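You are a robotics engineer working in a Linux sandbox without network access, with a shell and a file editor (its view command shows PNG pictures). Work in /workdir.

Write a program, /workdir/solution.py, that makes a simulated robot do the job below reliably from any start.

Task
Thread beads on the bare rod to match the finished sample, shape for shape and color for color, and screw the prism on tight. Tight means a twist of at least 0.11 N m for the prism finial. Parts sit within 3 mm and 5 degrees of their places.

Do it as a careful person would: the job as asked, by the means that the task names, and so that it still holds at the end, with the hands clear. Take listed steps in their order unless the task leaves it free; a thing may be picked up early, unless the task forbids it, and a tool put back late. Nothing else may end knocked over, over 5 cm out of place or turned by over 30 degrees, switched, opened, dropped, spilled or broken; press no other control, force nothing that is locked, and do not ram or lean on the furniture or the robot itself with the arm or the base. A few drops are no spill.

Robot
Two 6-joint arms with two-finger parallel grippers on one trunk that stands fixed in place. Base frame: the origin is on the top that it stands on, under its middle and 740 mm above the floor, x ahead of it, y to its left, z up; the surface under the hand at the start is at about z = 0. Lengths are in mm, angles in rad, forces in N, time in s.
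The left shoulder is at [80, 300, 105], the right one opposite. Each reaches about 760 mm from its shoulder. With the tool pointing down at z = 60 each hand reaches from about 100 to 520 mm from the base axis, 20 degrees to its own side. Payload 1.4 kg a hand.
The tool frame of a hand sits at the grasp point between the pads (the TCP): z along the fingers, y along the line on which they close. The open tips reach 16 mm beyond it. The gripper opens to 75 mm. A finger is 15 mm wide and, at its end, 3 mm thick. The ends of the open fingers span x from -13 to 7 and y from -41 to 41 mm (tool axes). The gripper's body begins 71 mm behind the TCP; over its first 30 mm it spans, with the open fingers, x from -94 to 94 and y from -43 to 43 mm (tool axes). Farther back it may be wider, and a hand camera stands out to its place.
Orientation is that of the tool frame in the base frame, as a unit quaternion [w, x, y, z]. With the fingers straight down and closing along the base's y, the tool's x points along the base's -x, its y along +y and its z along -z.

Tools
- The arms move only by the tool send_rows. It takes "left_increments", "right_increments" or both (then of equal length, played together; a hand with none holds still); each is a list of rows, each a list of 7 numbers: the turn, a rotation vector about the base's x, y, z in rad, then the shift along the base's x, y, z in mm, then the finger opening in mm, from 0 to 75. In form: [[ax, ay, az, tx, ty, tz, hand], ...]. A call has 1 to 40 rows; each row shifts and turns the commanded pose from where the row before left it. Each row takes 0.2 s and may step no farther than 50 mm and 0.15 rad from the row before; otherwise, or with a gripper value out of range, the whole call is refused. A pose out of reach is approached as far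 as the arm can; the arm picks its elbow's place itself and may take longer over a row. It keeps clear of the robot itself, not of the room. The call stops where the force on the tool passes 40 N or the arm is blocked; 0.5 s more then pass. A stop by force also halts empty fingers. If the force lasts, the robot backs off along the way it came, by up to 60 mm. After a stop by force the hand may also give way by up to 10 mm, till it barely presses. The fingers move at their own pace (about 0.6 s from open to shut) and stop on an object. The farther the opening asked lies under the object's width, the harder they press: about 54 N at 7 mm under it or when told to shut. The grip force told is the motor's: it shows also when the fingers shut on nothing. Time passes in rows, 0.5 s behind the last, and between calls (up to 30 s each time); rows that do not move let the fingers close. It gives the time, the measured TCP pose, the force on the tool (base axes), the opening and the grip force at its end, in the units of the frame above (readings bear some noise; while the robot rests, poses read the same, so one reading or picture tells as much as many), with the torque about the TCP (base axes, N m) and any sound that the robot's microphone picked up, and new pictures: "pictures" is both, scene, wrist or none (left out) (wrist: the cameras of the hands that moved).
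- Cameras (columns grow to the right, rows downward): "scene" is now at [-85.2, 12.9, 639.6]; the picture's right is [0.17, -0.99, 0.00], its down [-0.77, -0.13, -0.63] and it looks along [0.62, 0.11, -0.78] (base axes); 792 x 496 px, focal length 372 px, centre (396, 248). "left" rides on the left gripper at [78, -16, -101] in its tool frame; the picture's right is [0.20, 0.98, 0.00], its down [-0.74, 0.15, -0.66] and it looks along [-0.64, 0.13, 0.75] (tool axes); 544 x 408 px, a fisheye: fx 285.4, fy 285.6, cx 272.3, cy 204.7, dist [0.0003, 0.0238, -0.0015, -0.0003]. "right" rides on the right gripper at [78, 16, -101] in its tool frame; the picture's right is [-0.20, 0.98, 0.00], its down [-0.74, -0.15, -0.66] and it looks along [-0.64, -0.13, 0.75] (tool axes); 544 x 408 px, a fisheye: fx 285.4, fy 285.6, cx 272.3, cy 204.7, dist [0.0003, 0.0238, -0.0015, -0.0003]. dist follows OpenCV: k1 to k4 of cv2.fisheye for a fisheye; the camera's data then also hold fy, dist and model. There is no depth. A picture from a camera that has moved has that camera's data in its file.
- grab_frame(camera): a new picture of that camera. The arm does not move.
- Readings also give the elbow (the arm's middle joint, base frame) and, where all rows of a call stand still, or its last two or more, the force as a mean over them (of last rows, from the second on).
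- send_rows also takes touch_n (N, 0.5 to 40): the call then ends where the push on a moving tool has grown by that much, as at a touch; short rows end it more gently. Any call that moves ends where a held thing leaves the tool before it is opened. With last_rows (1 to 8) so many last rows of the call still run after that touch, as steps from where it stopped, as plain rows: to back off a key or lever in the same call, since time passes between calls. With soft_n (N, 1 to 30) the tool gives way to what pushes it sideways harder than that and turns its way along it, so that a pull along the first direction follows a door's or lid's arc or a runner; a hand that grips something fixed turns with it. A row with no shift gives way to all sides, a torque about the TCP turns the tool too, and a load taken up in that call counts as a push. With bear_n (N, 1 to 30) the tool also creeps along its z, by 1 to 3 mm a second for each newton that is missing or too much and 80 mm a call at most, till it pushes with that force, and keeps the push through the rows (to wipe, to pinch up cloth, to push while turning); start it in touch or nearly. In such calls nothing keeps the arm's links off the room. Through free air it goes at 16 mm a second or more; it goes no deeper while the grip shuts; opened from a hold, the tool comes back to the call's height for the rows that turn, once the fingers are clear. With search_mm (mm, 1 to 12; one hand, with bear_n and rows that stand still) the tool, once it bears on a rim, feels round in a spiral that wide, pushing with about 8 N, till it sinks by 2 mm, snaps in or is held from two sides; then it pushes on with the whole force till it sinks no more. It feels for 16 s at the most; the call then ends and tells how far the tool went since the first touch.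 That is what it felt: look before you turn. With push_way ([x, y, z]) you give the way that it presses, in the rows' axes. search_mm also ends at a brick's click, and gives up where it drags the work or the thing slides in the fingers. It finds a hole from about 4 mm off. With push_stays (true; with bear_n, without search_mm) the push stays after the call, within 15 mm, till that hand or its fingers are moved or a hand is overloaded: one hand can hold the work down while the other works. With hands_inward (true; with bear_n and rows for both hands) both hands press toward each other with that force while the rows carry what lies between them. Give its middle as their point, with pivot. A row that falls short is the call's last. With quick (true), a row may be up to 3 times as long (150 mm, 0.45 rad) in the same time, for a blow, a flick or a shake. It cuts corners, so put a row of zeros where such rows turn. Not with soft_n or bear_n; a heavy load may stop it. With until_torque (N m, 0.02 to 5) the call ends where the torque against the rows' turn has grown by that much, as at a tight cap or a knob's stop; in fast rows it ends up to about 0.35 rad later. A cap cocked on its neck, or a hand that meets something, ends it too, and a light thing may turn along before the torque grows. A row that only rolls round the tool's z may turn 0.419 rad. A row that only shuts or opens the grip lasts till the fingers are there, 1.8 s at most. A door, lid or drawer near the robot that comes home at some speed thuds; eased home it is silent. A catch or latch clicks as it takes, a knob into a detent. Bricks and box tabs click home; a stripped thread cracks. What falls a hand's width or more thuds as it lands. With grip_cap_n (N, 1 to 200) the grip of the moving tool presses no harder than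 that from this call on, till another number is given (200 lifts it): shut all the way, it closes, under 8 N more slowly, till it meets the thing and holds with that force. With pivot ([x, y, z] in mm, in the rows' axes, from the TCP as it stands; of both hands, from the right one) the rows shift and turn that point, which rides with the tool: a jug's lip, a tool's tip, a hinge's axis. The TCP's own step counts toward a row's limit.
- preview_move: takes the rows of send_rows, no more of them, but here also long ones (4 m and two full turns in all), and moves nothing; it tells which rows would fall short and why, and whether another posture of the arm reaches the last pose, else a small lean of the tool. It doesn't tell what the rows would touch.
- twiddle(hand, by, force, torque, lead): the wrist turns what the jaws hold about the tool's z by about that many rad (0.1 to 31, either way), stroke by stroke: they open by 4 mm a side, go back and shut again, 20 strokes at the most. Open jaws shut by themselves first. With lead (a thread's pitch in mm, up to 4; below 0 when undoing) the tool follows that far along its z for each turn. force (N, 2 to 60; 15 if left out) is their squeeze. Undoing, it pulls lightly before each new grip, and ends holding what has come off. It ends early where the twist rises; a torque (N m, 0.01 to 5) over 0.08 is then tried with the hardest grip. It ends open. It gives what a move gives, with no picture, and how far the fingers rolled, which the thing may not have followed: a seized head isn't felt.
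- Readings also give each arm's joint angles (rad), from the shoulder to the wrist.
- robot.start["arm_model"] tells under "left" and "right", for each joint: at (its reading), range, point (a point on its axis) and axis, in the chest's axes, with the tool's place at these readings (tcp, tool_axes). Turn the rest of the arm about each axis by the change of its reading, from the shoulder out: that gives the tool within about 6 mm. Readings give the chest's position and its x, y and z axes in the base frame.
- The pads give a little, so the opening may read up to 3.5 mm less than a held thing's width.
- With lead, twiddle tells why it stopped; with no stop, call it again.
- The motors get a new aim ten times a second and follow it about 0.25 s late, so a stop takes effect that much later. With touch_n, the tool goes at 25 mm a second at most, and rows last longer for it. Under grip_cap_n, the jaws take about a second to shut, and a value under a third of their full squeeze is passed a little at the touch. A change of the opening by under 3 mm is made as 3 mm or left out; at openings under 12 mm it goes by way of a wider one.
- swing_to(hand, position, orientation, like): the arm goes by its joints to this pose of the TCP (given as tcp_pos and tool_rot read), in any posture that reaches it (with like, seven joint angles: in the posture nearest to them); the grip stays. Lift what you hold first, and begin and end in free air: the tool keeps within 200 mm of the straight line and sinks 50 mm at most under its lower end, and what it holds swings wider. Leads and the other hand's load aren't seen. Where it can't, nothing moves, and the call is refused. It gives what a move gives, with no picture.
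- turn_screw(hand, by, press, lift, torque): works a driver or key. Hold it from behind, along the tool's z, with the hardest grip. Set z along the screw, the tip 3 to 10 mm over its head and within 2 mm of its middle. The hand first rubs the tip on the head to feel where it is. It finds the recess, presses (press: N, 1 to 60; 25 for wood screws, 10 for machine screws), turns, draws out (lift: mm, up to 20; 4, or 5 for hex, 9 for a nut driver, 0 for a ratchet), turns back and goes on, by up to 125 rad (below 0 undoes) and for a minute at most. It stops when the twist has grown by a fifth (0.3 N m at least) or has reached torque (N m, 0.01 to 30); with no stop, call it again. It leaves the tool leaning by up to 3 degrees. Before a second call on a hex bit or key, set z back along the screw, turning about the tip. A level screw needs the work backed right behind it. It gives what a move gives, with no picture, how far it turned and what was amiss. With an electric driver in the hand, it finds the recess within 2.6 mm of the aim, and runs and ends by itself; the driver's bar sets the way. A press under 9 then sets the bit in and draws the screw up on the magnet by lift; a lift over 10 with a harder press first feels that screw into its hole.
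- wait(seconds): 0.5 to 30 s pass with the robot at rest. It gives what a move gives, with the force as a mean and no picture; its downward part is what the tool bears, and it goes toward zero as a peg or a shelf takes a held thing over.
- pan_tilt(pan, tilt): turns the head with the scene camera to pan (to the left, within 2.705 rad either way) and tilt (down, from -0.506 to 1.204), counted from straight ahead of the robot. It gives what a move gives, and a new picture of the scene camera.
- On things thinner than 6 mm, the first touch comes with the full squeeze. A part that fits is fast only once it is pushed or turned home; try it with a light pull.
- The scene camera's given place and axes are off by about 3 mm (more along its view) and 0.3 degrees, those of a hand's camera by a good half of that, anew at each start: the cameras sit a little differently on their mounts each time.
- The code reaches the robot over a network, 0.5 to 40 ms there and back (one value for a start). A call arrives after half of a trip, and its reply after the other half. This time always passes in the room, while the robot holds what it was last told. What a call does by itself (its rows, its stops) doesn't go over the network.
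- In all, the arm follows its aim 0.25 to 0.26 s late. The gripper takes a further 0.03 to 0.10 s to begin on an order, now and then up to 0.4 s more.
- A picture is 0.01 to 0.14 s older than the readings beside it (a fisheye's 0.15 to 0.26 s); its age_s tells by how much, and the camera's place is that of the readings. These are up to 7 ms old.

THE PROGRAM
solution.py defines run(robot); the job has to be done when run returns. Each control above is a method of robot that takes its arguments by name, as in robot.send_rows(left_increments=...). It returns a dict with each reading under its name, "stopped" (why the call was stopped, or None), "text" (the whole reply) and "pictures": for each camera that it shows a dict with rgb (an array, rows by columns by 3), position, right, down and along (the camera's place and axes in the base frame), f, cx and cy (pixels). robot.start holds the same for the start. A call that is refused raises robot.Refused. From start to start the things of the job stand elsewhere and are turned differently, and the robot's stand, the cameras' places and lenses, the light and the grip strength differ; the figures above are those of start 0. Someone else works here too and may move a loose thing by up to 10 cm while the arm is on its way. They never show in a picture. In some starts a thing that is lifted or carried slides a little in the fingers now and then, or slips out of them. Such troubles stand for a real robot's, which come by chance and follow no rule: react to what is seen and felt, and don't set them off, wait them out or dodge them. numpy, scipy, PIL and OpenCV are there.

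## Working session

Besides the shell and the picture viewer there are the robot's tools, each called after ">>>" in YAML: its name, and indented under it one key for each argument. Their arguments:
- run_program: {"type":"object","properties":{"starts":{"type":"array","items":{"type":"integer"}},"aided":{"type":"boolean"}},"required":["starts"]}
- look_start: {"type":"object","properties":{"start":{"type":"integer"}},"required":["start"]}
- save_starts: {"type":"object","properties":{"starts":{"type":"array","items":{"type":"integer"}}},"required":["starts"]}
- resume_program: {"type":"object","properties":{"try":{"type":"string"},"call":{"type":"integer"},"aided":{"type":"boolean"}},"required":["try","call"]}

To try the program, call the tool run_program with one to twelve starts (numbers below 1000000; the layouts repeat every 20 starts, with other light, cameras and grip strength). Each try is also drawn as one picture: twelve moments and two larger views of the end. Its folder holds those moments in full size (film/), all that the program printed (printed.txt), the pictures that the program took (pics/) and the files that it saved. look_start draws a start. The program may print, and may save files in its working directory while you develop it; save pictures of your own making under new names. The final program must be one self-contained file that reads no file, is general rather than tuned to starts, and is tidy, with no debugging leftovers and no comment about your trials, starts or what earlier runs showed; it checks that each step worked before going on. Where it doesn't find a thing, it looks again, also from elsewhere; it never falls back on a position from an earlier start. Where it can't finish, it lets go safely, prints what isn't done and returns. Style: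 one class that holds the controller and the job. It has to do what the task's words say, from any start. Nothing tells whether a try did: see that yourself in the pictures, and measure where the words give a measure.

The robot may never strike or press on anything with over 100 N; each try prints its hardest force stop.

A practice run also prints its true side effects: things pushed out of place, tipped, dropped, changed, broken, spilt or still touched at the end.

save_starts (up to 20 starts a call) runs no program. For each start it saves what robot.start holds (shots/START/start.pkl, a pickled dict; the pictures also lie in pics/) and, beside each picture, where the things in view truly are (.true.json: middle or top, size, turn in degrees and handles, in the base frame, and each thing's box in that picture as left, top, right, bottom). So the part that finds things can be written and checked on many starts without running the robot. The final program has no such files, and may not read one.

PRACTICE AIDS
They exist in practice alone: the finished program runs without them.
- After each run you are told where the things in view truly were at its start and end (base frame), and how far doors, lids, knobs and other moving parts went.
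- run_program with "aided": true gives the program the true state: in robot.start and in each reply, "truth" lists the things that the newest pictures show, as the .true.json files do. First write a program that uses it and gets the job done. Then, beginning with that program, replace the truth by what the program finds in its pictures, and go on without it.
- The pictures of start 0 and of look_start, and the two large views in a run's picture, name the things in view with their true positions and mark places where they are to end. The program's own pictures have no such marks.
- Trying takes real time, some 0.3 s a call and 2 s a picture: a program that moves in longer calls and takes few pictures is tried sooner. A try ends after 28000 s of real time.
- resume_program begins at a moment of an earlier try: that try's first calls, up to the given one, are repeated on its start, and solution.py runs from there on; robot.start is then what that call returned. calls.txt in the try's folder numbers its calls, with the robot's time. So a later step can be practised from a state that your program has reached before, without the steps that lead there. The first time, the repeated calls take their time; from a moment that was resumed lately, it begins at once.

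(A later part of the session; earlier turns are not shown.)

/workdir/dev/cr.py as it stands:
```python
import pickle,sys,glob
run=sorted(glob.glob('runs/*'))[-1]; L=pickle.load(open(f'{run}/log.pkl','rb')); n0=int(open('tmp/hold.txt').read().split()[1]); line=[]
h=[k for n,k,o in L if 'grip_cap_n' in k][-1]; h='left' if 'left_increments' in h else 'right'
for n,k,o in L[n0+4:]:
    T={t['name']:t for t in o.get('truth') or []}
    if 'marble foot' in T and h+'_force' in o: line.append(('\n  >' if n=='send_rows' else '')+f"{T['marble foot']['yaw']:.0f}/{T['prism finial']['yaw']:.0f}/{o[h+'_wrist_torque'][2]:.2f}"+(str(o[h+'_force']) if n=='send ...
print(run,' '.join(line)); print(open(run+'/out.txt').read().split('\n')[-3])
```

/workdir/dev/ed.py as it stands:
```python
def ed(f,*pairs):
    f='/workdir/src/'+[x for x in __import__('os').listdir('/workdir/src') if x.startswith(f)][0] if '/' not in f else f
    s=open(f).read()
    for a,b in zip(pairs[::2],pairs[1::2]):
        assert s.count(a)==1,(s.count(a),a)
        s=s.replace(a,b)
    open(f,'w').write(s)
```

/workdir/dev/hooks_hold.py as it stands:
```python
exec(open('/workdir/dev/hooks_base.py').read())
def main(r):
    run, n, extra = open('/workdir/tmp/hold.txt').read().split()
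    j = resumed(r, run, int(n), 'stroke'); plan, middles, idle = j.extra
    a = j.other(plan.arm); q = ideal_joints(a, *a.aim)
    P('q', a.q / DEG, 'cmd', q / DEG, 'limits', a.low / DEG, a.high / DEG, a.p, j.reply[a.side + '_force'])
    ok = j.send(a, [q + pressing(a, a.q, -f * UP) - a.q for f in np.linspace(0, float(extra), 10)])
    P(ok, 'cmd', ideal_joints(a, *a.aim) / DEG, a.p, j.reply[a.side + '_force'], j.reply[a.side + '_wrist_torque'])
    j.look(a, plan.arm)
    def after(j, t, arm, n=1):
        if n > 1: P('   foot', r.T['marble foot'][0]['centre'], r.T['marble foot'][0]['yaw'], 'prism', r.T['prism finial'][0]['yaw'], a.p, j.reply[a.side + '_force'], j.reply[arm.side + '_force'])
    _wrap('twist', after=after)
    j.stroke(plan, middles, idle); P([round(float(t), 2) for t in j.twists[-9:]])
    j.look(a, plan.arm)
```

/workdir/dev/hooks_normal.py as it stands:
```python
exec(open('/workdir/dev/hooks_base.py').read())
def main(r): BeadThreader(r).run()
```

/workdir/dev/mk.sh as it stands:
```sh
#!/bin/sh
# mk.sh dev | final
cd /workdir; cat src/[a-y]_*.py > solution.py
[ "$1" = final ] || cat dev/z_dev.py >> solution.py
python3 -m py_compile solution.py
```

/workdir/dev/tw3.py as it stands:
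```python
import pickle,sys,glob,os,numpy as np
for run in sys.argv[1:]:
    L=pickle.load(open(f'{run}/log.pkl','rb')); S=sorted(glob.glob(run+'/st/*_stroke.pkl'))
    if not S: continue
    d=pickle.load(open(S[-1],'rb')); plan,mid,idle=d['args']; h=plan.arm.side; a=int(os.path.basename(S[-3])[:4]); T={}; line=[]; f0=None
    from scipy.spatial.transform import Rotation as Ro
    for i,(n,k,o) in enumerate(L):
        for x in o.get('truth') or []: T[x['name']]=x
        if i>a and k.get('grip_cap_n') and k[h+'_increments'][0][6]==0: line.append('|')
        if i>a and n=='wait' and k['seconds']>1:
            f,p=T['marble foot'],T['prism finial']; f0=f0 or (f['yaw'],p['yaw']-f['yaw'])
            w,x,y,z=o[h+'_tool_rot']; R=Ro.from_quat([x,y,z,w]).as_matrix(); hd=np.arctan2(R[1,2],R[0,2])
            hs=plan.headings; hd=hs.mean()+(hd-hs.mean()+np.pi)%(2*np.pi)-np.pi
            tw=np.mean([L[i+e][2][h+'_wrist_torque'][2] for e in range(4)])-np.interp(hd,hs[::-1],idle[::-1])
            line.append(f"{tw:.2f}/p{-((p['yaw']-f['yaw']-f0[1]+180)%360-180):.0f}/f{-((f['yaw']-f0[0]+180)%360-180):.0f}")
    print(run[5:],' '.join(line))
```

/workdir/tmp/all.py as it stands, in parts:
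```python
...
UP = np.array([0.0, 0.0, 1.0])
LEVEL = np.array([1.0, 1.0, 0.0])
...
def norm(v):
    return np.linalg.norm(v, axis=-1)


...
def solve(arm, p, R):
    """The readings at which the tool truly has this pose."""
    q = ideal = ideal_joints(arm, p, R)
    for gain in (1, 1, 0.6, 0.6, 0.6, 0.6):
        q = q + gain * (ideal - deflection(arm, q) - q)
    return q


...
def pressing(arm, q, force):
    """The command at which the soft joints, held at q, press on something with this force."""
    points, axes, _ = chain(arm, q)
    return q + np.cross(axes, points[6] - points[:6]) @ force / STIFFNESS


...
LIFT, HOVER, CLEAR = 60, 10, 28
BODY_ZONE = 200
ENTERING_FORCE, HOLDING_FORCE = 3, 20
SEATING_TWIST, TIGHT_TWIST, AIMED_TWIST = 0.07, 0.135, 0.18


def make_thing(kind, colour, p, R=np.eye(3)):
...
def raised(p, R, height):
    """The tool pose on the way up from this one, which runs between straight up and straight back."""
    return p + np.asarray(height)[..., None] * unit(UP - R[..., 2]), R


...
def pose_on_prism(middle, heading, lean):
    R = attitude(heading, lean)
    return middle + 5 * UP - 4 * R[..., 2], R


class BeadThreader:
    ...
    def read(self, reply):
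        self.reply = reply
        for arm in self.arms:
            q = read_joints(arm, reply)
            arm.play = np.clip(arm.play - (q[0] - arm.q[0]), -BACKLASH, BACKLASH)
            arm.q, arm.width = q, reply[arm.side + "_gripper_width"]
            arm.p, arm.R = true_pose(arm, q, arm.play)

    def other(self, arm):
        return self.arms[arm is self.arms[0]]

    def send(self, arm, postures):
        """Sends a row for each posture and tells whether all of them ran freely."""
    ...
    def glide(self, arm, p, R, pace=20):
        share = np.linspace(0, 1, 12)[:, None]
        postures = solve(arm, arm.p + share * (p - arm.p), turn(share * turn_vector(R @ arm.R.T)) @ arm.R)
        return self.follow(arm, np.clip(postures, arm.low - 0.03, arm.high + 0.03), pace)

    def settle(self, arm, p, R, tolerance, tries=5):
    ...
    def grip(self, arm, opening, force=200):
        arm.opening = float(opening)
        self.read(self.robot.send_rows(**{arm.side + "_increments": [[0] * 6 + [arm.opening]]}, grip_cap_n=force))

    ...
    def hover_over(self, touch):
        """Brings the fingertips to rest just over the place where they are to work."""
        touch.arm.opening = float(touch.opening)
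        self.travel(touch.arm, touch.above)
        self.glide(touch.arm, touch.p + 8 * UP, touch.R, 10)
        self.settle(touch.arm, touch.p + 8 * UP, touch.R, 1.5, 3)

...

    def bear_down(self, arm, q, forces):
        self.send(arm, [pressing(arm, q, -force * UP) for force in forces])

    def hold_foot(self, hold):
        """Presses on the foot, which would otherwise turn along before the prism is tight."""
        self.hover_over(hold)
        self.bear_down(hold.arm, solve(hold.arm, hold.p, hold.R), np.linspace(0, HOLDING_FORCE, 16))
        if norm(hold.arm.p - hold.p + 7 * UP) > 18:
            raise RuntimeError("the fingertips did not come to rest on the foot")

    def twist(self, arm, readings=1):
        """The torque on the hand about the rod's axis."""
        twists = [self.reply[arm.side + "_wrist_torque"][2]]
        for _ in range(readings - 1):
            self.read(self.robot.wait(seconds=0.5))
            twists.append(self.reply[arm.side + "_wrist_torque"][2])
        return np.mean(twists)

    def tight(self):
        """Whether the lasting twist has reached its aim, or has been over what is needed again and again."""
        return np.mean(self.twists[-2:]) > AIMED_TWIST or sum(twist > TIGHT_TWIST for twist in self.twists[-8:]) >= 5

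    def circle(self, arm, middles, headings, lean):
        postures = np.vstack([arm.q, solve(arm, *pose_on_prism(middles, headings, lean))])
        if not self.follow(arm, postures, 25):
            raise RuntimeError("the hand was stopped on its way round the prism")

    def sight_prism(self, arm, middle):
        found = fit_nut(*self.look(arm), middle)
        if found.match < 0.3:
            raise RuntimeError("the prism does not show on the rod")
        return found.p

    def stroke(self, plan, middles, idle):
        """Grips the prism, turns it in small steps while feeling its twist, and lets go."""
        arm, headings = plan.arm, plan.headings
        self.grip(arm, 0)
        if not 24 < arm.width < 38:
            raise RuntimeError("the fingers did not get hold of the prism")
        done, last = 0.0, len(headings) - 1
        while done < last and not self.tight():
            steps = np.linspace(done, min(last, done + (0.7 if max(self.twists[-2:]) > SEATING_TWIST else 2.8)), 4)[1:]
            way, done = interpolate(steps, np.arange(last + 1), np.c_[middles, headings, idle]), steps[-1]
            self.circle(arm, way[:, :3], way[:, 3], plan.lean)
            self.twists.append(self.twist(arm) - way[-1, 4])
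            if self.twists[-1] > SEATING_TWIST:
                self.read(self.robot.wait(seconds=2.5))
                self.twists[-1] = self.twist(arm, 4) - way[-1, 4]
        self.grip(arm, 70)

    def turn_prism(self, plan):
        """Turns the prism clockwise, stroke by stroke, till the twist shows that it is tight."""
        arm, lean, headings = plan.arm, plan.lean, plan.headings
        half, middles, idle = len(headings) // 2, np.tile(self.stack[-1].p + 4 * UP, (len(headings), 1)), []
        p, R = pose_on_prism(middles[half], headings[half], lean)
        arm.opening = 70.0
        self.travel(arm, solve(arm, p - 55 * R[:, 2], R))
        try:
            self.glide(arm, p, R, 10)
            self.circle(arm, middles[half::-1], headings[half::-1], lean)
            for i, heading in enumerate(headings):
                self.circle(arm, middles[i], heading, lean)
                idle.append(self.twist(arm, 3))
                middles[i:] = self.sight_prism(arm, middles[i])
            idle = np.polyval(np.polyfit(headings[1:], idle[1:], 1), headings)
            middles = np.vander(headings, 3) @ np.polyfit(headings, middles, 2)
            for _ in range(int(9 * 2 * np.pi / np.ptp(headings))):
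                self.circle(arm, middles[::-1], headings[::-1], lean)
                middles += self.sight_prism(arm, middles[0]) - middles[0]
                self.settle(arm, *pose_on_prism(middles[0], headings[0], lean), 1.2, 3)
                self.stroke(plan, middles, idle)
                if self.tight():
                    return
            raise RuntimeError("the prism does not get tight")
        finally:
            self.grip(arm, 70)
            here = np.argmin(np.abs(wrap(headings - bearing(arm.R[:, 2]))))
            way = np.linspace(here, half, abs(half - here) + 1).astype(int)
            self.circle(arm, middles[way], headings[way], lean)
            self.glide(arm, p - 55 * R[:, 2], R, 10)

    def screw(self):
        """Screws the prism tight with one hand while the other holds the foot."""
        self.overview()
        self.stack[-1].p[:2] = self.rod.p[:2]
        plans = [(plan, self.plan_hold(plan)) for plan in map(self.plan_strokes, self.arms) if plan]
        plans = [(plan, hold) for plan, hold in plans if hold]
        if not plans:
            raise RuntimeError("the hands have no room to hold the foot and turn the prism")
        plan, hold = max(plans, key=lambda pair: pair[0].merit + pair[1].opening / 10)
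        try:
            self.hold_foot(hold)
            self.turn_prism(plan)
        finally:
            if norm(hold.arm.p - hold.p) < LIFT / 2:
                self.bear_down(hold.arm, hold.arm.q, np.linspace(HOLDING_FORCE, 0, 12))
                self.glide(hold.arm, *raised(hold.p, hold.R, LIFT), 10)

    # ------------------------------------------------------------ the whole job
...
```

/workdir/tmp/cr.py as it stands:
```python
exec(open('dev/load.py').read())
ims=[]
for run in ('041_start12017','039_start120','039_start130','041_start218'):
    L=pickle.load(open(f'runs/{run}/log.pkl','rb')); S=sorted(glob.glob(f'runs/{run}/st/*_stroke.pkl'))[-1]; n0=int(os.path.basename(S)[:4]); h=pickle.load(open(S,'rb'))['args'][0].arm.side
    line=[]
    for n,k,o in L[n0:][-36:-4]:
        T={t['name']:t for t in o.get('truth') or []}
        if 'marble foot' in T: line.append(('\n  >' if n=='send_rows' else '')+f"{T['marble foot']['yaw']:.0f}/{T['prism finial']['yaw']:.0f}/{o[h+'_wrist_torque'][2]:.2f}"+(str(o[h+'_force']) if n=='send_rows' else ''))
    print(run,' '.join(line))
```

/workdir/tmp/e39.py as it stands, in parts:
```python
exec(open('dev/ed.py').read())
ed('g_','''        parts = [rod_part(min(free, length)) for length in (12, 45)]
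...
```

>>> resume_program:
  try: "041_start12017"
  call: 949
  aided: true

```text
start 12017: the program ran to its end; ended at 1565 s after 1 calls; force stops 0; side effects: catcher foot is still touched; picture: runs/046_start12017/film.png
truly, at the start (base frame, mm): marble foot middle [468.0, -30.0, 132.0], turned 111.0 degrees; flat onyx bead middle [274.0, -222.0, 7.0], turned -179.0 degrees; round amethyst bead middle [272.0, -150.0, 14.0], turned -115.0 degrees; flat moonstone bead middle [185.0, -209.0, 7.0], turned 34.0 degrees; faceted lapis bead middle [183.0, -62.0, 13.0], turned 75.0 degrees; cube amber bead middle [143.0, 24.0, 11.0], turned 10.0 degrees; barrel jade bead middle [241.0, 61.0, 13.0], turned -31.0 degrees; flat moonstone bead middle [337.0, -99.0, 7.0], turned 163.0 degrees; round rose quartz bead middle [263.0, -312.0, 14.0], turned -4.0 degrees; cube lapis bead middle [389.0, 134.0, 11.0], turned -102.0 degrees; faceted amethyst bead middle [382.0, -283.0, 13.0], turned -94.0 degrees; prism finial middle [335.0, -14.0, 17.0], turned 38.0 degrees; round jade bead middle [404.0, -168.0, 14.0], turned -154.0 degrees; medium ring cone middle [312.0, -455.0, 34.0], turned -90.0 degrees; barrel amber bead middle [323.0, 89.0, 13.0], turned -53.0 degrees; square post middle [392.0, -520.0, 14.0], turned 4.0 degrees
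truly, at the end (base frame, mm): marble foot middle [467.0, -30.0, 132.0], turned 111.0 degrees; flat onyx bead middle [468.0, -30.0, 43.0], turned -107.0 degrees; round amethyst bead middle [468.0, -30.0, 64.0], turned -68.0 degrees; flat moonstone bead middle [468.0, -30.0, 85.0], turned 91.0 degrees; faceted lapis bead middle [468.0, -30.0, 105.0], turned 13.0 degrees; cube amber bead middle [468.0, -30.0, 128.0], turned -17.0 degrees; barrel jade bead middle [467.0, -30.0, 152.0], turned -48.0 degrees; flat moonstone bead middle [467.0, -30.0, 172.0], turned 169.0 degrees; round rose quartz bead middle [467.0, -30.0, 193.0], turned 89.0 degrees; cube lapis bead middle [467.0, -30.0, 218.0], turned 173.0 degrees; faceted amethyst bead middle [467.0, -30.0, 241.0], turned -35.0 degrees; prism finial middle [467.0, -30.0, 284.0], turned 131.0 degrees; barrel amber bead middle [323.0, 89.0, 13.0], turned -53.0 degrees; finished sample middle [583.0, 126.0, 158.0], turned -95.0 degrees; round jade bead middle [404.0, -168.0, 14.0], turned -154.0 degrees; supply carton middle [657.0, 390.0, 40.0], turned -86.0 degrees
 before(j, *a)
               ~~~~~~^^^^^^^
  File "<string>", line 13, in <lambda>
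  File "solution.py", line 1934, in _dump
    os.makedirs('st', exist_ok=True); pickle.dump(dict(state=_state(j), truth=j.robot.T, reply={k: v for k, v in j.reply.items() if k != 'pictures'}, **extra), open(f'st/{j.robot.n:04d}_{tag}.pkl', 'wb'))
                                      ~~~~~~~~~~~^^^^^^^^^^^^^^^^^^^^^^^^^^^^^^^^^^^^^^^^^^^^^^^^^^^^^^^^^^^^^^^^^^^^^^^^^^^^^^^^^^^^^^^^^^^^^^^^^^^^^^^^^^^^^^^^^^^^^^^^^^^^^^^^^^^^^^^^^^^^^^^^^^^^^^^^^^^
AttributeError: Can't get local object 'main.<locals>.<lambda>'
```

```bash
cd /workdir && cp final_v2.py solution.py; tail -n +3 $(ls -d runs/* | tail -1)/out.txt | cut -c1-200
```

```text
Traceback (most recent call last):
  File "solution.py", line 1952, in run
    try: main(r)
         ~~~~^^^
  File "<string>", line 13, in main
  File "solution.py", line 1925, in g
    if before: before(j, *a)
               ~~~~~~^^^^^^^
  File "<string>", line 13, in <lambda>
  File "solution.py", line 1934, in _dump
    os.makedirs('st', exist_ok=True); pickle.dump(dict(state=_state(j), truth=j.robot.T, reply={k: v for k, v in j.reply.items() if k != 'pictures'}, **extra), open(f'st/{j.robot.n:04d}_{tag}.pkl', 'w
                                      ~~~~~~~~~~~^^^^^^^^^^^^^^^^^^^^^^^^^^^^^^^^^^^^^^^^^^^^^^^^^^^^^^^^^^^^^^^^^^^^^^^^^^^^^^^^^^^^^^^^^^^^^^^^^^^^^^^^^^^^^^^^^^^^^^^^^^^^^^^^^^^^^^^^^^^^^^^^^^^^^^^
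AttributeError: Can't get local object 'main.<locals>.<lambda>'

calls 950 real 10 cpu 0
```

```bash
cd /workdir && echo '_dump = lambda *a, **k: None' >> dev/hooks.py && cp dev/hooks.py dev/hooks_undo.py && sh dev/mk.sh dev
```

```text
(no output)
```

>>> resume_program:
  try: "041_start12017"
  call: 949
  aided: true

```text
start 12017: the program ran to its end; ended at 1907 s after 189 calls; force stops 0; side effects: catcher foot is still touched; catcher prism is still touched; picture: runs/047_start12017/film.png
truly, at the start (base frame, mm): marble foot middle [468.0, -30.0, 132.0], turned 111.0 degrees; flat onyx bead middle [274.0, -222.0, 7.0], turned -179.0 degrees; round amethyst bead middle [272.0, -150.0, 14.0], turned -115.0 degrees; flat moonstone bead middle [185.0, -209.0, 7.0], turned 34.0 degrees; faceted lapis bead middle [183.0, -62.0, 13.0], turned 75.0 degrees; cube amber bead middle [143.0, 24.0, 11.0], turned 10.0 degrees; barrel jade bead middle [241.0, 61.0, 13.0], turned -31.0 degrees; flat moonstone bead middle [337.0, -99.0, 7.0], turned 163.0 degrees; round rose quartz bead middle [263.0, -312.0, 14.0], turned -4.0 degrees; cube lapis bead middle [389.0, 134.0, 11.0], turned -102.0 degrees; faceted amethyst bead middle [382.0, -283.0, 13.0], turned -94.0 degrees; prism finial middle [335.0, -14.0, 17.0], turned 38.0 degrees; round jade bead middle [404.0, -168.0, 14.0], turned -154.0 degrees; medium ring cone middle [312.0, -455.0, 34.0], turned -90.0 degrees; barrel amber bead middle [323.0, 89.0, 13.0], turned -53.0 degrees; square post middle [392.0, -520.0, 14.0], turned 4.0 degrees
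truly, at the end (base frame, mm): marble foot middle [465.0, -29.0, 132.0], turned 108.0 degrees; flat onyx bead middle [465.0, -29.0, 43.0], turned -110.0 degrees; round amethyst bead middle [465.0, -29.0, 64.0], turned -70.0 degrees; flat moonstone bead middle [465.0, -29.0, 85.0], turned 88.0 degrees; faceted lapis bead middle [465.0, -29.0, 105.0], turned 11.0 degrees; cube amber bead middle [465.0, -29.0, 128.0], turned -19.0 degrees; barrel jade bead middle [465.0, -29.0, 152.0], turned -51.0 degrees; flat moonstone bead middle [465.0, -29.0, 172.0], turned 166.0 degrees; round rose quartz bead middle [465.0, -29.0, 193.0], turned 87.0 degrees; cube lapis bead middle [465.0, -29.0, 218.0], turned 171.0 degrees; faceted amethyst bead middle [465.0, -29.0, 241.0], turned -36.0 degrees; prism finial middle [465.0, -29.0, 284.0], turned 129.0 degrees; barrel amber bead middle [323.0, 89.0, 13.0], turned -53.0 degrees; finished sample middle [583.0, 126.0, 158.0], turned -95.0 degrees; round jade bead middle [404.0, -168.0, 14.0], turned -154.0 degrees; supply carton middle [657.0, 390.0, 40.0], turned -86.0 degrees
```

```bash
cd /workdir && cp final_v2.py solution.py; tail -n +3 $(ls -d runs/* | tail -1)/out.txt | cut -c1-200
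```

```text
[956]   twist 0.17 57
[961]   twist 0.212 51
[966]   twist 0.207 44
[-0.01, 0.05, 0.16, 0.2, 0.19] idle [1. 1. 1. 1. 1. 1. 2.]
REST 108/91 0.152
REST 108/91 0.125
REST 108/91 0.1
REST 108/91 0.072
BACK 0.5 108/91 0.14 0.062 [-1.6, -0.2, 0.1]
BACK 1 108/91 0.01 -0.002 [0.3, 1.2, -0.1]
BACK 1.5 108/91 -0.07 -0.013 [-1.1, 0.0, 0.4]
BACK 2 108/91 -0.45 -0.057 [-0.7, 1.1, -1.0]
BACK 2.5 108/91 -0.08 -0.068 [-0.2, 1.3, 0.7]
BACK 3 108/92 -0.26 -0.073 [1.2, 1.4, -0.3]
BACK 4 108/92 -0.22 -0.08 [0.3, 1.3, -0.4]
BACK 5 108/94 -0.31 -0.058 [0.3, 1.3, 0.2]
BACK 6 108/94 -0.17 -0.063 [0.8, 1.3, 0.2]
BACK 8 108/96 -0.43 -0.085 [-0.6, 0.6, -0.2]
BACK 10 108/98 -0.28 -0.07 [0.9, 1.5, 1.6]
BACK 13 108/102 -0.24 -0.068 [0.2, 1.1, 0.0]
BACK 16 108/104 -0.1 -0.07 [0.3, 1.8, 0.9]
BACK 20 108/108 -0.43 -0.068 [-0.1, 1.6, 0.5]
BACK 25 108/114 -0.11 -0.038 [-1.5, 0.5, -0.1]
BACK 30 108/119 -0.2 -0.037 [-1.3, 0.6, -0.4]
BACK 35 108/123 -0.08 -0.055 [-1.1, 0.1, 0.4]
BACK 40 108/129 -0.36 -0.048 [-0.8, 0.2, 0.2]
calls 1138 real 1206 cpu 1
```

```bash
cd /workdir && cp dev/hooks_hold.py dev/hooks.py && echo 'BeadThreader.tight = lambda j: False' >> dev/hooks.py && sh dev/mk.sh dev
```

```text
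(no output)
```

>>> resume_program:
  try: "041_start12017"
  call: 949
  aided: true

```text
start 12017: the program ran to its end; ended at 1653 s after 61 calls; force stops 0; side effects: catcher foot is still touched; stone bead is still touched; picture: runs/048_start12017/film.png
truly, at the start (base frame, mm): marble foot middle [468.0, -30.0, 132.0], turned 111.0 degrees; flat onyx bead middle [274.0, -222.0, 7.0], turned -179.0 degrees; round amethyst bead middle [272.0, -150.0, 14.0], turned -115.0 degrees; flat moonstone bead middle [185.0, -209.0, 7.0], turned 34.0 degrees; faceted lapis bead middle [183.0, -62.0, 13.0], turned 75.0 degrees; cube amber bead middle [143.0, 24.0, 11.0], turned 10.0 degrees; barrel jade bead middle [241.0, 61.0, 13.0], turned -31.0 degrees; flat moonstone bead middle [337.0, -99.0, 7.0], turned 163.0 degrees; round rose quartz bead middle [263.0, -312.0, 14.0], turned -4.0 degrees; cube lapis bead middle [389.0, 134.0, 11.0], turned -102.0 degrees; faceted amethyst bead middle [382.0, -283.0, 13.0], turned -94.0 degrees; prism finial middle [335.0, -14.0, 17.0], turned 38.0 degrees; round jade bead middle [404.0, -168.0, 14.0], turned -154.0 degrees; medium ring cone middle [312.0, -455.0, 34.0], turned -90.0 degrees; barrel amber bead middle [323.0, 89.0, 13.0], turned -53.0 degrees; square post middle [392.0, -520.0, 14.0], turned 4.0 degrees
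truly, at the end (base frame, mm): marble foot middle [450.0, -16.0, 132.0], turned 89.0 degrees; flat onyx bead middle [451.0, -16.0, 43.0], turned -129.0 degrees; round amethyst bead middle [451.0, -16.0, 64.0], turned -89.0 degrees; flat moonstone bead middle [451.0, -16.0, 85.0], turned 69.0 degrees; faceted lapis bead middle [450.0, -16.0, 105.0], turned -8.0 degrees; cube amber bead middle [451.0, -16.0, 128.0], turned -38.0 degrees; barrel jade bead middle [450.0, -16.0, 152.0], turned -70.0 degrees; flat moonstone bead middle [450.0, -16.0, 172.0], turned 147.0 degrees; round rose quartz bead middle [451.0, -16.0, 193.0], turned 67.0 degrees; cube lapis bead middle [450.0, -16.0, 217.0], turned 150.0 degrees; faceted amethyst bead middle [451.0, -16.0, 241.0], turned -58.0 degrees; prism finial middle [450.0, -16.0, 284.0], turned 37.0 degrees; barrel amber bead middle [323.0, 89.0, 13.0], turned -53.0 degrees; finished sample middle [583.0, 126.0, 158.0], turned -95.0 degrees; round jade bead middle [404.0, -168.0, 14.0], turned -154.0 degrees; supply carton middle [657.0, 390.0, 40.0], turned -86.0 degrees
```

```bash
cd /workdir && cp final_v2.py solution.py; python3 dev/cr.py; grep TEXT $(ls -d runs/* | tail -1)/out.txt | cut -c1-200; sed 's/sorted(glob.glob(.runs...))\[-1\]/"runs\/043_start12017"/' dev/cr.py > tmp/cr2.py; python3 tmp/cr2.py | cut -c1-60
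```

```text
runs/048_start12017 
  >111/131/0.01[-0.9, -0.8, -0.3] 
  >111/105/0.37[-1.8, -3.6, -0.2] 110/105/0.21 110/105/0.17 110/105/0.22 110/105/0.23 
  >109/99/0.39[-0.3, -2.0, 2.0] 109/98/0.52 109/98/0.26 109/98/0.24 109/98/0.18 
  >107/92/0.32[-1.6, -2.8, -0.3] 107/91/0.27 107/91/0.22 107/91/0.23 107/91/0.19 
  >104/86/0.53[-1.4, -2.1, 2.1] 104/85/0.29 104/85/0.29 104/85/0.30 104/85/0.27 
  >99/79/0.32[-4.2, -1.7, 0.1] 99/79/0.22 99/79/0.21 99/79/0.21 99/79/0.22 
  >97/73/0.64[-0.6, -0.8, -0.1] 97/73/0.30 97/73/0.27 97/73/0.25 97/72/0.18 
  >93/68/0.50[-2.0, 0.1, 0.7] 92/67/0.32 92/67/0.25 92/67/0.22 92/67/0.17 
  >90/60/0.04[-3.0, 2.4, 0.5] 
  >90/53/0.44[-5.8, -0.5, 0.7] 90/53/0.23 90/53/0.17 90/53/0.20 90/53/0.16 
  >90/45/0.13[-5.6, -0.5, 2.3] 90/45/0.20 90/45/0.18 90/45/0.18 90/45/0.18 
  >89/39/0.05[-6.6, 0.6, -0.4] 
  >89/37/0.10[-5.6, 2.1, 1.1] 89/37/0.15 89/37/0.09 89/37/0.10 89/37/0.07 
  >89/37/-0.01[-0.4, 0.0, 0.0] 89/37/-0.02
[0.27, 0.2, 0.23, 0.22, 0.02, 0.17, 0.17, 0.03, 0.08]
runs/043_start12017 
  >111/131/-0.03[-1.6, -0.2, -0.4] 
  >101/106/0.44[-0.6, -1.3, 2.8] 101/106/0.14 101/106/0.17 1
  >96/100/0.26[-1.7, 0.4, 1.4] 96/100/0.16 96/100/0.10 96/10
  >91/94/0.24[0.4, 1.0, 0.4] 91/94/0.13 91/94/0.12 91/94/0.1
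  >85/86/0.31[-2.4, 0.2, 0.4] 85/86/0.16 85/86/0.19 85/86/0.
  >81/78/0.27[1.2, 1.8, 0.5] 81/78/0.15 81/78/0.10 81/78/0.0
  >73/70/0.28[0.3, 0.6, 0.1] 73/70/0.12 73/70/0.16 73/70/0.1
  >68/64/0.19[-1.2, 0.5, -0.4] 68/64/0.13 68/64/0.08 68/64/0
  >62/57/0.27[0.3, -0.1, 0.6] 62/57/0.12 61/57/0.15 61/57/0.
  >56/50/0.29[-1.3, 0.2, -0.1] 56/50/0.08 56/50/0.08 56/50/0
  >51/43/0.26[-0.7, 0.0, 1.1] 51/43/0.10 51/43/0.11 51/43/0.
  >45/36/0.27[-1.0, 0.6, -1.5] 45/36/0.12 45/36/0.12 45/36/0
  >43/34/0.26[-3.2, -0.3, -0.6] 43/34/0.05 43/34/0.08 43/34/
  >43/34/0.04[-0.5, -0.8, -0.5] 43/34/0.03
[0.16, 0.1, 0.12, 0.07, 0.11, 0.06, 0.09, 0.09, 0.05]
```

```bash
cd /workdir && python3 - <<'E'
import pickle,glob
L=pickle.load(open('runs/048_start12017/log.pkl','rb'))[949:]
print({l.split(':')[0] for n,k,o in L for l in o['text'].split('\n')}, {k for n,_,o in L for k in o}-{l.split(':')[0] for n,k,o in L for l in o['text'].split('\n')})
print([(o['right_gripper_width'],o['right_grasp_force']) for n,k,o in L if n=='send_rows'])
print([o['right_wrist_torque'] for n,k,o in L if n=='send_rows'])
S={}
for f in sorted(glob.glob('runs/*/log.pkl')):
    try: L=pickle.load(open(f,'rb'))
    except Exception: continue
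    for e in L:
        try: t=e[2]['text']
        except Exception: continue
        for l in t.split('\n'):
            if any(w in l for w in ('crack','sound','heard','click','twist')): S.setdefault(l[:100],f[5:20])
for l,f in list(S.items())[:14]: print(f,l)
E
grep -l -i crack runs/*/printed.txt runs/*/out.txt | head -3
```

```text
{'left_force', 'right_tool_rot', 'left_joint angles', 'left_tcp_pos', 'left_grasp_force', 'right_elbow', 'right_tcp_pos', "right joints allow a turn about the tool's z of", "left joints allow a turn about the tool's z of", 'right_force', 'taken', 'chest position', 'chest axes', 'right_mean force', 'left_gripper_width', 'left_wrist_torque', 'head pan, tilt', 'left_tool_rot', 'right_grasp_force', 'left_elbow', 'right_joint angles', 'right_wrist_torque', 'right_gripper_width', 't', 'left_mean force'} {'pictures', 'truth', 'text', 'stopped'}
[(70.3, 0.1), (33.0, 54.1), (33.0, 53.8), (33.0, 54.3), (33.0, 53.7), (33.0, 54.6), (33.0, 54.2), (33.0, 54.3), (33.0, 54.0), (33.0, 54.1), (33.0, 54.0), (33.0, 53.9), (33.0, 53.9), (33.0, 54.0), (70.0, 0.3)]
[[-0.01, -0.02, -0.01], [0.06, -0.08, 0.01], [0.41, -0.35, 0.37], [0.06, -0.1, 0.39], [0.27, -0.26, 0.32], [0.04, -0.02, 0.53], [-0.04, -0.25, 0.32], [-0.09, 0.07, 0.64], [-0.22, 0.1, 0.5], [-0.42, 0.13, 0.04], [-0.11, -0.07, 0.44], [-0.15, 0.28, 0.13], [-0.2, 0.07, 0.05], [-0.06, 0.14, 0.1], [0.0, -0.01, -0.01]]
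005_start0/log. heard: thud
018_start29/log heard: thud, thud
019_start26/log heard: thud, thud, thud, thud
```

```bash
cd /workdir && python3 - <<'E'
exec(open('dev/ed.py').read())
ed('f_','''ENTERING_FORCE, HOLDING_FORCE = 3, 20
''','''ENTERING_FORCE, HOLDING_FORCES = 3, (26, 21, 17)
''','''SEATING_TWIST, TIGHT_TWIST, AIMED_TWIST = 0.07, 0.135, 0.18
''','''SEATING_TWIST, TIGHT_TWIST, AIMED_TWIST = 0.07, 0.135, 0.18
SLIDING_DRAG, MOST_DRAG = 7, 14
''')
ed('g_','''    def bear_down(self, arm, q, forces):
        self.send(arm, [pressing(arm, q, -force * UP) for force in forces])

    def hold_foot(self, hold):
        """Presses on the foot, which would otherwise turn along before the prism is tight."""
        self.hover_over(hold)
        self.bear_down(hold.arm, solve(hold.arm, hold.p, hold.R), np.linspace(0, HOLDING_FORCE, 16))
        if norm(hold.arm.p - hold.p + 7 * UP) > 18:
            raise RuntimeError("the fingertips did not come to rest on the foot")
''','''    def pressure(self, arm):
        return max(0, self.reply[arm.side + "_force"][2])

    def bear_down(self, arm, q, force):
        """Eases the hand's downward push to this force, and tells whether that went freely."""
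        return self.send(arm, [pressing(arm, q, -push * UP) for push in np.linspace(self.pressure(arm), force, 20)])

    def hold_foot(self, hold):
        """Presses on the foot, which would otherwise turn along, as firmly as the arm will."""
        arm = hold.arm
        for force in HOLDING_FORCES:
            self.hover_over(hold)
            if self.bear_down(arm, solve(arm, hold.p, hold.R), force) and norm(arm.p - hold.p + 10 * UP) < 20:
                return
            self.release_foot(hold)
        raise RuntimeError("the fingertips did not come to rest on the foot")

    def release_foot(self, hold):
        self.bear_down(hold.arm, hold.arm.q, 0)
        if norm(hold.arm.p - hold.p) < 0.75 * LIFT:
            self.glide(hold.arm, *raised(hold.p, hold.R, LIFT), 10)
''','''    def tight(self):
        """Whether the lasting twist has reached its aim, or has been over what is needed again and again."""
        return np.mean(self.twists[-2:]) > AIMED_TWIST or sum(twist > TIGHT_TWIST for twist in self.twists[-8:]) >= 5
''','''    def tight(self, drag):
        """Whether the twist has often been over what is needed; fewer times do if it is high or drags the held foot."""
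        times = sum(twist > TIGHT_TWIST for twist in self.twists[-8:])
        return times >= (2 if drag > SLIDING_DRAG else 3 if np.mean(self.twists[-2:]) > AIMED_TWIST else 5)
''','''    def stroke(self, plan, middles, idle):
        """Grips the prism, turns it in small steps while feeling its twist, and lets go."""
''','''    def stroke(self, plan, middles, shift, idle):
        """Grips the prism and turns it in steps while feeling its twist; tells whether it got tight."""
''','''        while done < last and not self.tight():
''','''        while done < last:
''','''            self.circle(arm, way[:, :3], way[:, 3], plan.lean)
''','''            self.circle(arm, way[:, :3] + shift, way[:, 3], plan.lean)
''','''                self.twists[-1] = self.twist(arm, 4) - way[-1, 4]
        self.grip(arm, 70)
''','''                self.twists[-1] = self.twist(arm, 4) - way[-1, 4]
            drag = norm((arm.p - pose_on_prism(way[-1, :3], way[-1, 3], plan.lean)[0]) * LEVEL)
            if self.pressure(self.other(arm)) < HOLDING_FORCES[-1] / 2:
                raise RuntimeError("the fingertips no longer press on the foot")
            if self.tight(drag):
                return True
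            if drag > MOST_DRAG:
                raise RuntimeError("the foot slides under the fingertips")
        return False
''','''            middles = np.vander(headings, 3) @ np.polyfit(headings, middles, 2)
''','''            middles, shift = np.vander(headings, 3) @ np.polyfit(headings, middles, 2), np.zeros(3)
''','''                self.circle(arm, middles[::-1], headings[::-1], lean)
                middles += self.sight_prism(arm, middles[0]) - middles[0]
                self.settle(arm, *pose_on_prism(middles[0], headings[0], lean), 1.2, 3)
                self.stroke(plan, middles, idle)
                if self.tight():
                    return
''','''                self.circle(arm, middles[::-1] + shift, headings[::-1], lean)
                shift = self.sight_prism(arm, middles[0] + shift) - middles[0]
                self.settle(arm, *pose_on_prism(middles[0] + shift, headings[0], lean), 1.2, 3)
                if self.stroke(plan, middles, shift, idle):
                    return
                self.grip(arm, 70)
''','''            if norm(hold.arm.p - hold.p) < LIFT / 2:
                self.bear_down(hold.arm, hold.arm.q, np.linspace(HOLDING_FORCE, 0, 12))
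                self.glide(hold.arm, *raised(hold.p, hold.R, LIFT), 10)
''','''            self.release_foot(hold)
''')
E
cp dev/hooks_normal.py dev/hooks.py; sh dev/mk.sh dev; awk 'length>120' src/* | wc -l; grep -n HOLDING_FORCE src/*| cut -c1-100
sed -i "s/plan,mid,idle=d\['args'\]/plan,mid,*_,idle=d['args']/" dev/tw3.py
python3 - <<'E'
import pickle,glob,numpy as np
print([round(float(max(np.linalg.norm((m-M[0])[:2]) for m in M)),1) for r in sorted(glob.glob('/workdir/runs/039_*')+glob.glob('/workdir/runs/041_*')) for M in [[pickle.load(open(s,'rb'))['args'][1][0] for s in sorted(glob.glob(r+'/st/*_stroke.pkl'))]] if M])
E
```

```text
0
src/f_job.py:11:ENTERING_FORCE, HOLDING_FORCES = 3, (26, 21, 17)
src/g_handling.py:476:        for force in HOLDING_FORCES:
src/g_handling.py:528:            if self.pressure(self.other(arm)) < HOLDING_FORCES[-1] / 2:
[1.7, 1.8, 3.4, 1.4, 1.1, 1.4, 2.9, 1.1, 1.5, 3.4, 1.6, 2.0, 1.9, 1.3, 2.2, 3.6, 1.7, 2.4, 1.3, 1.7, 2.3, 1.8, 2.7]
```

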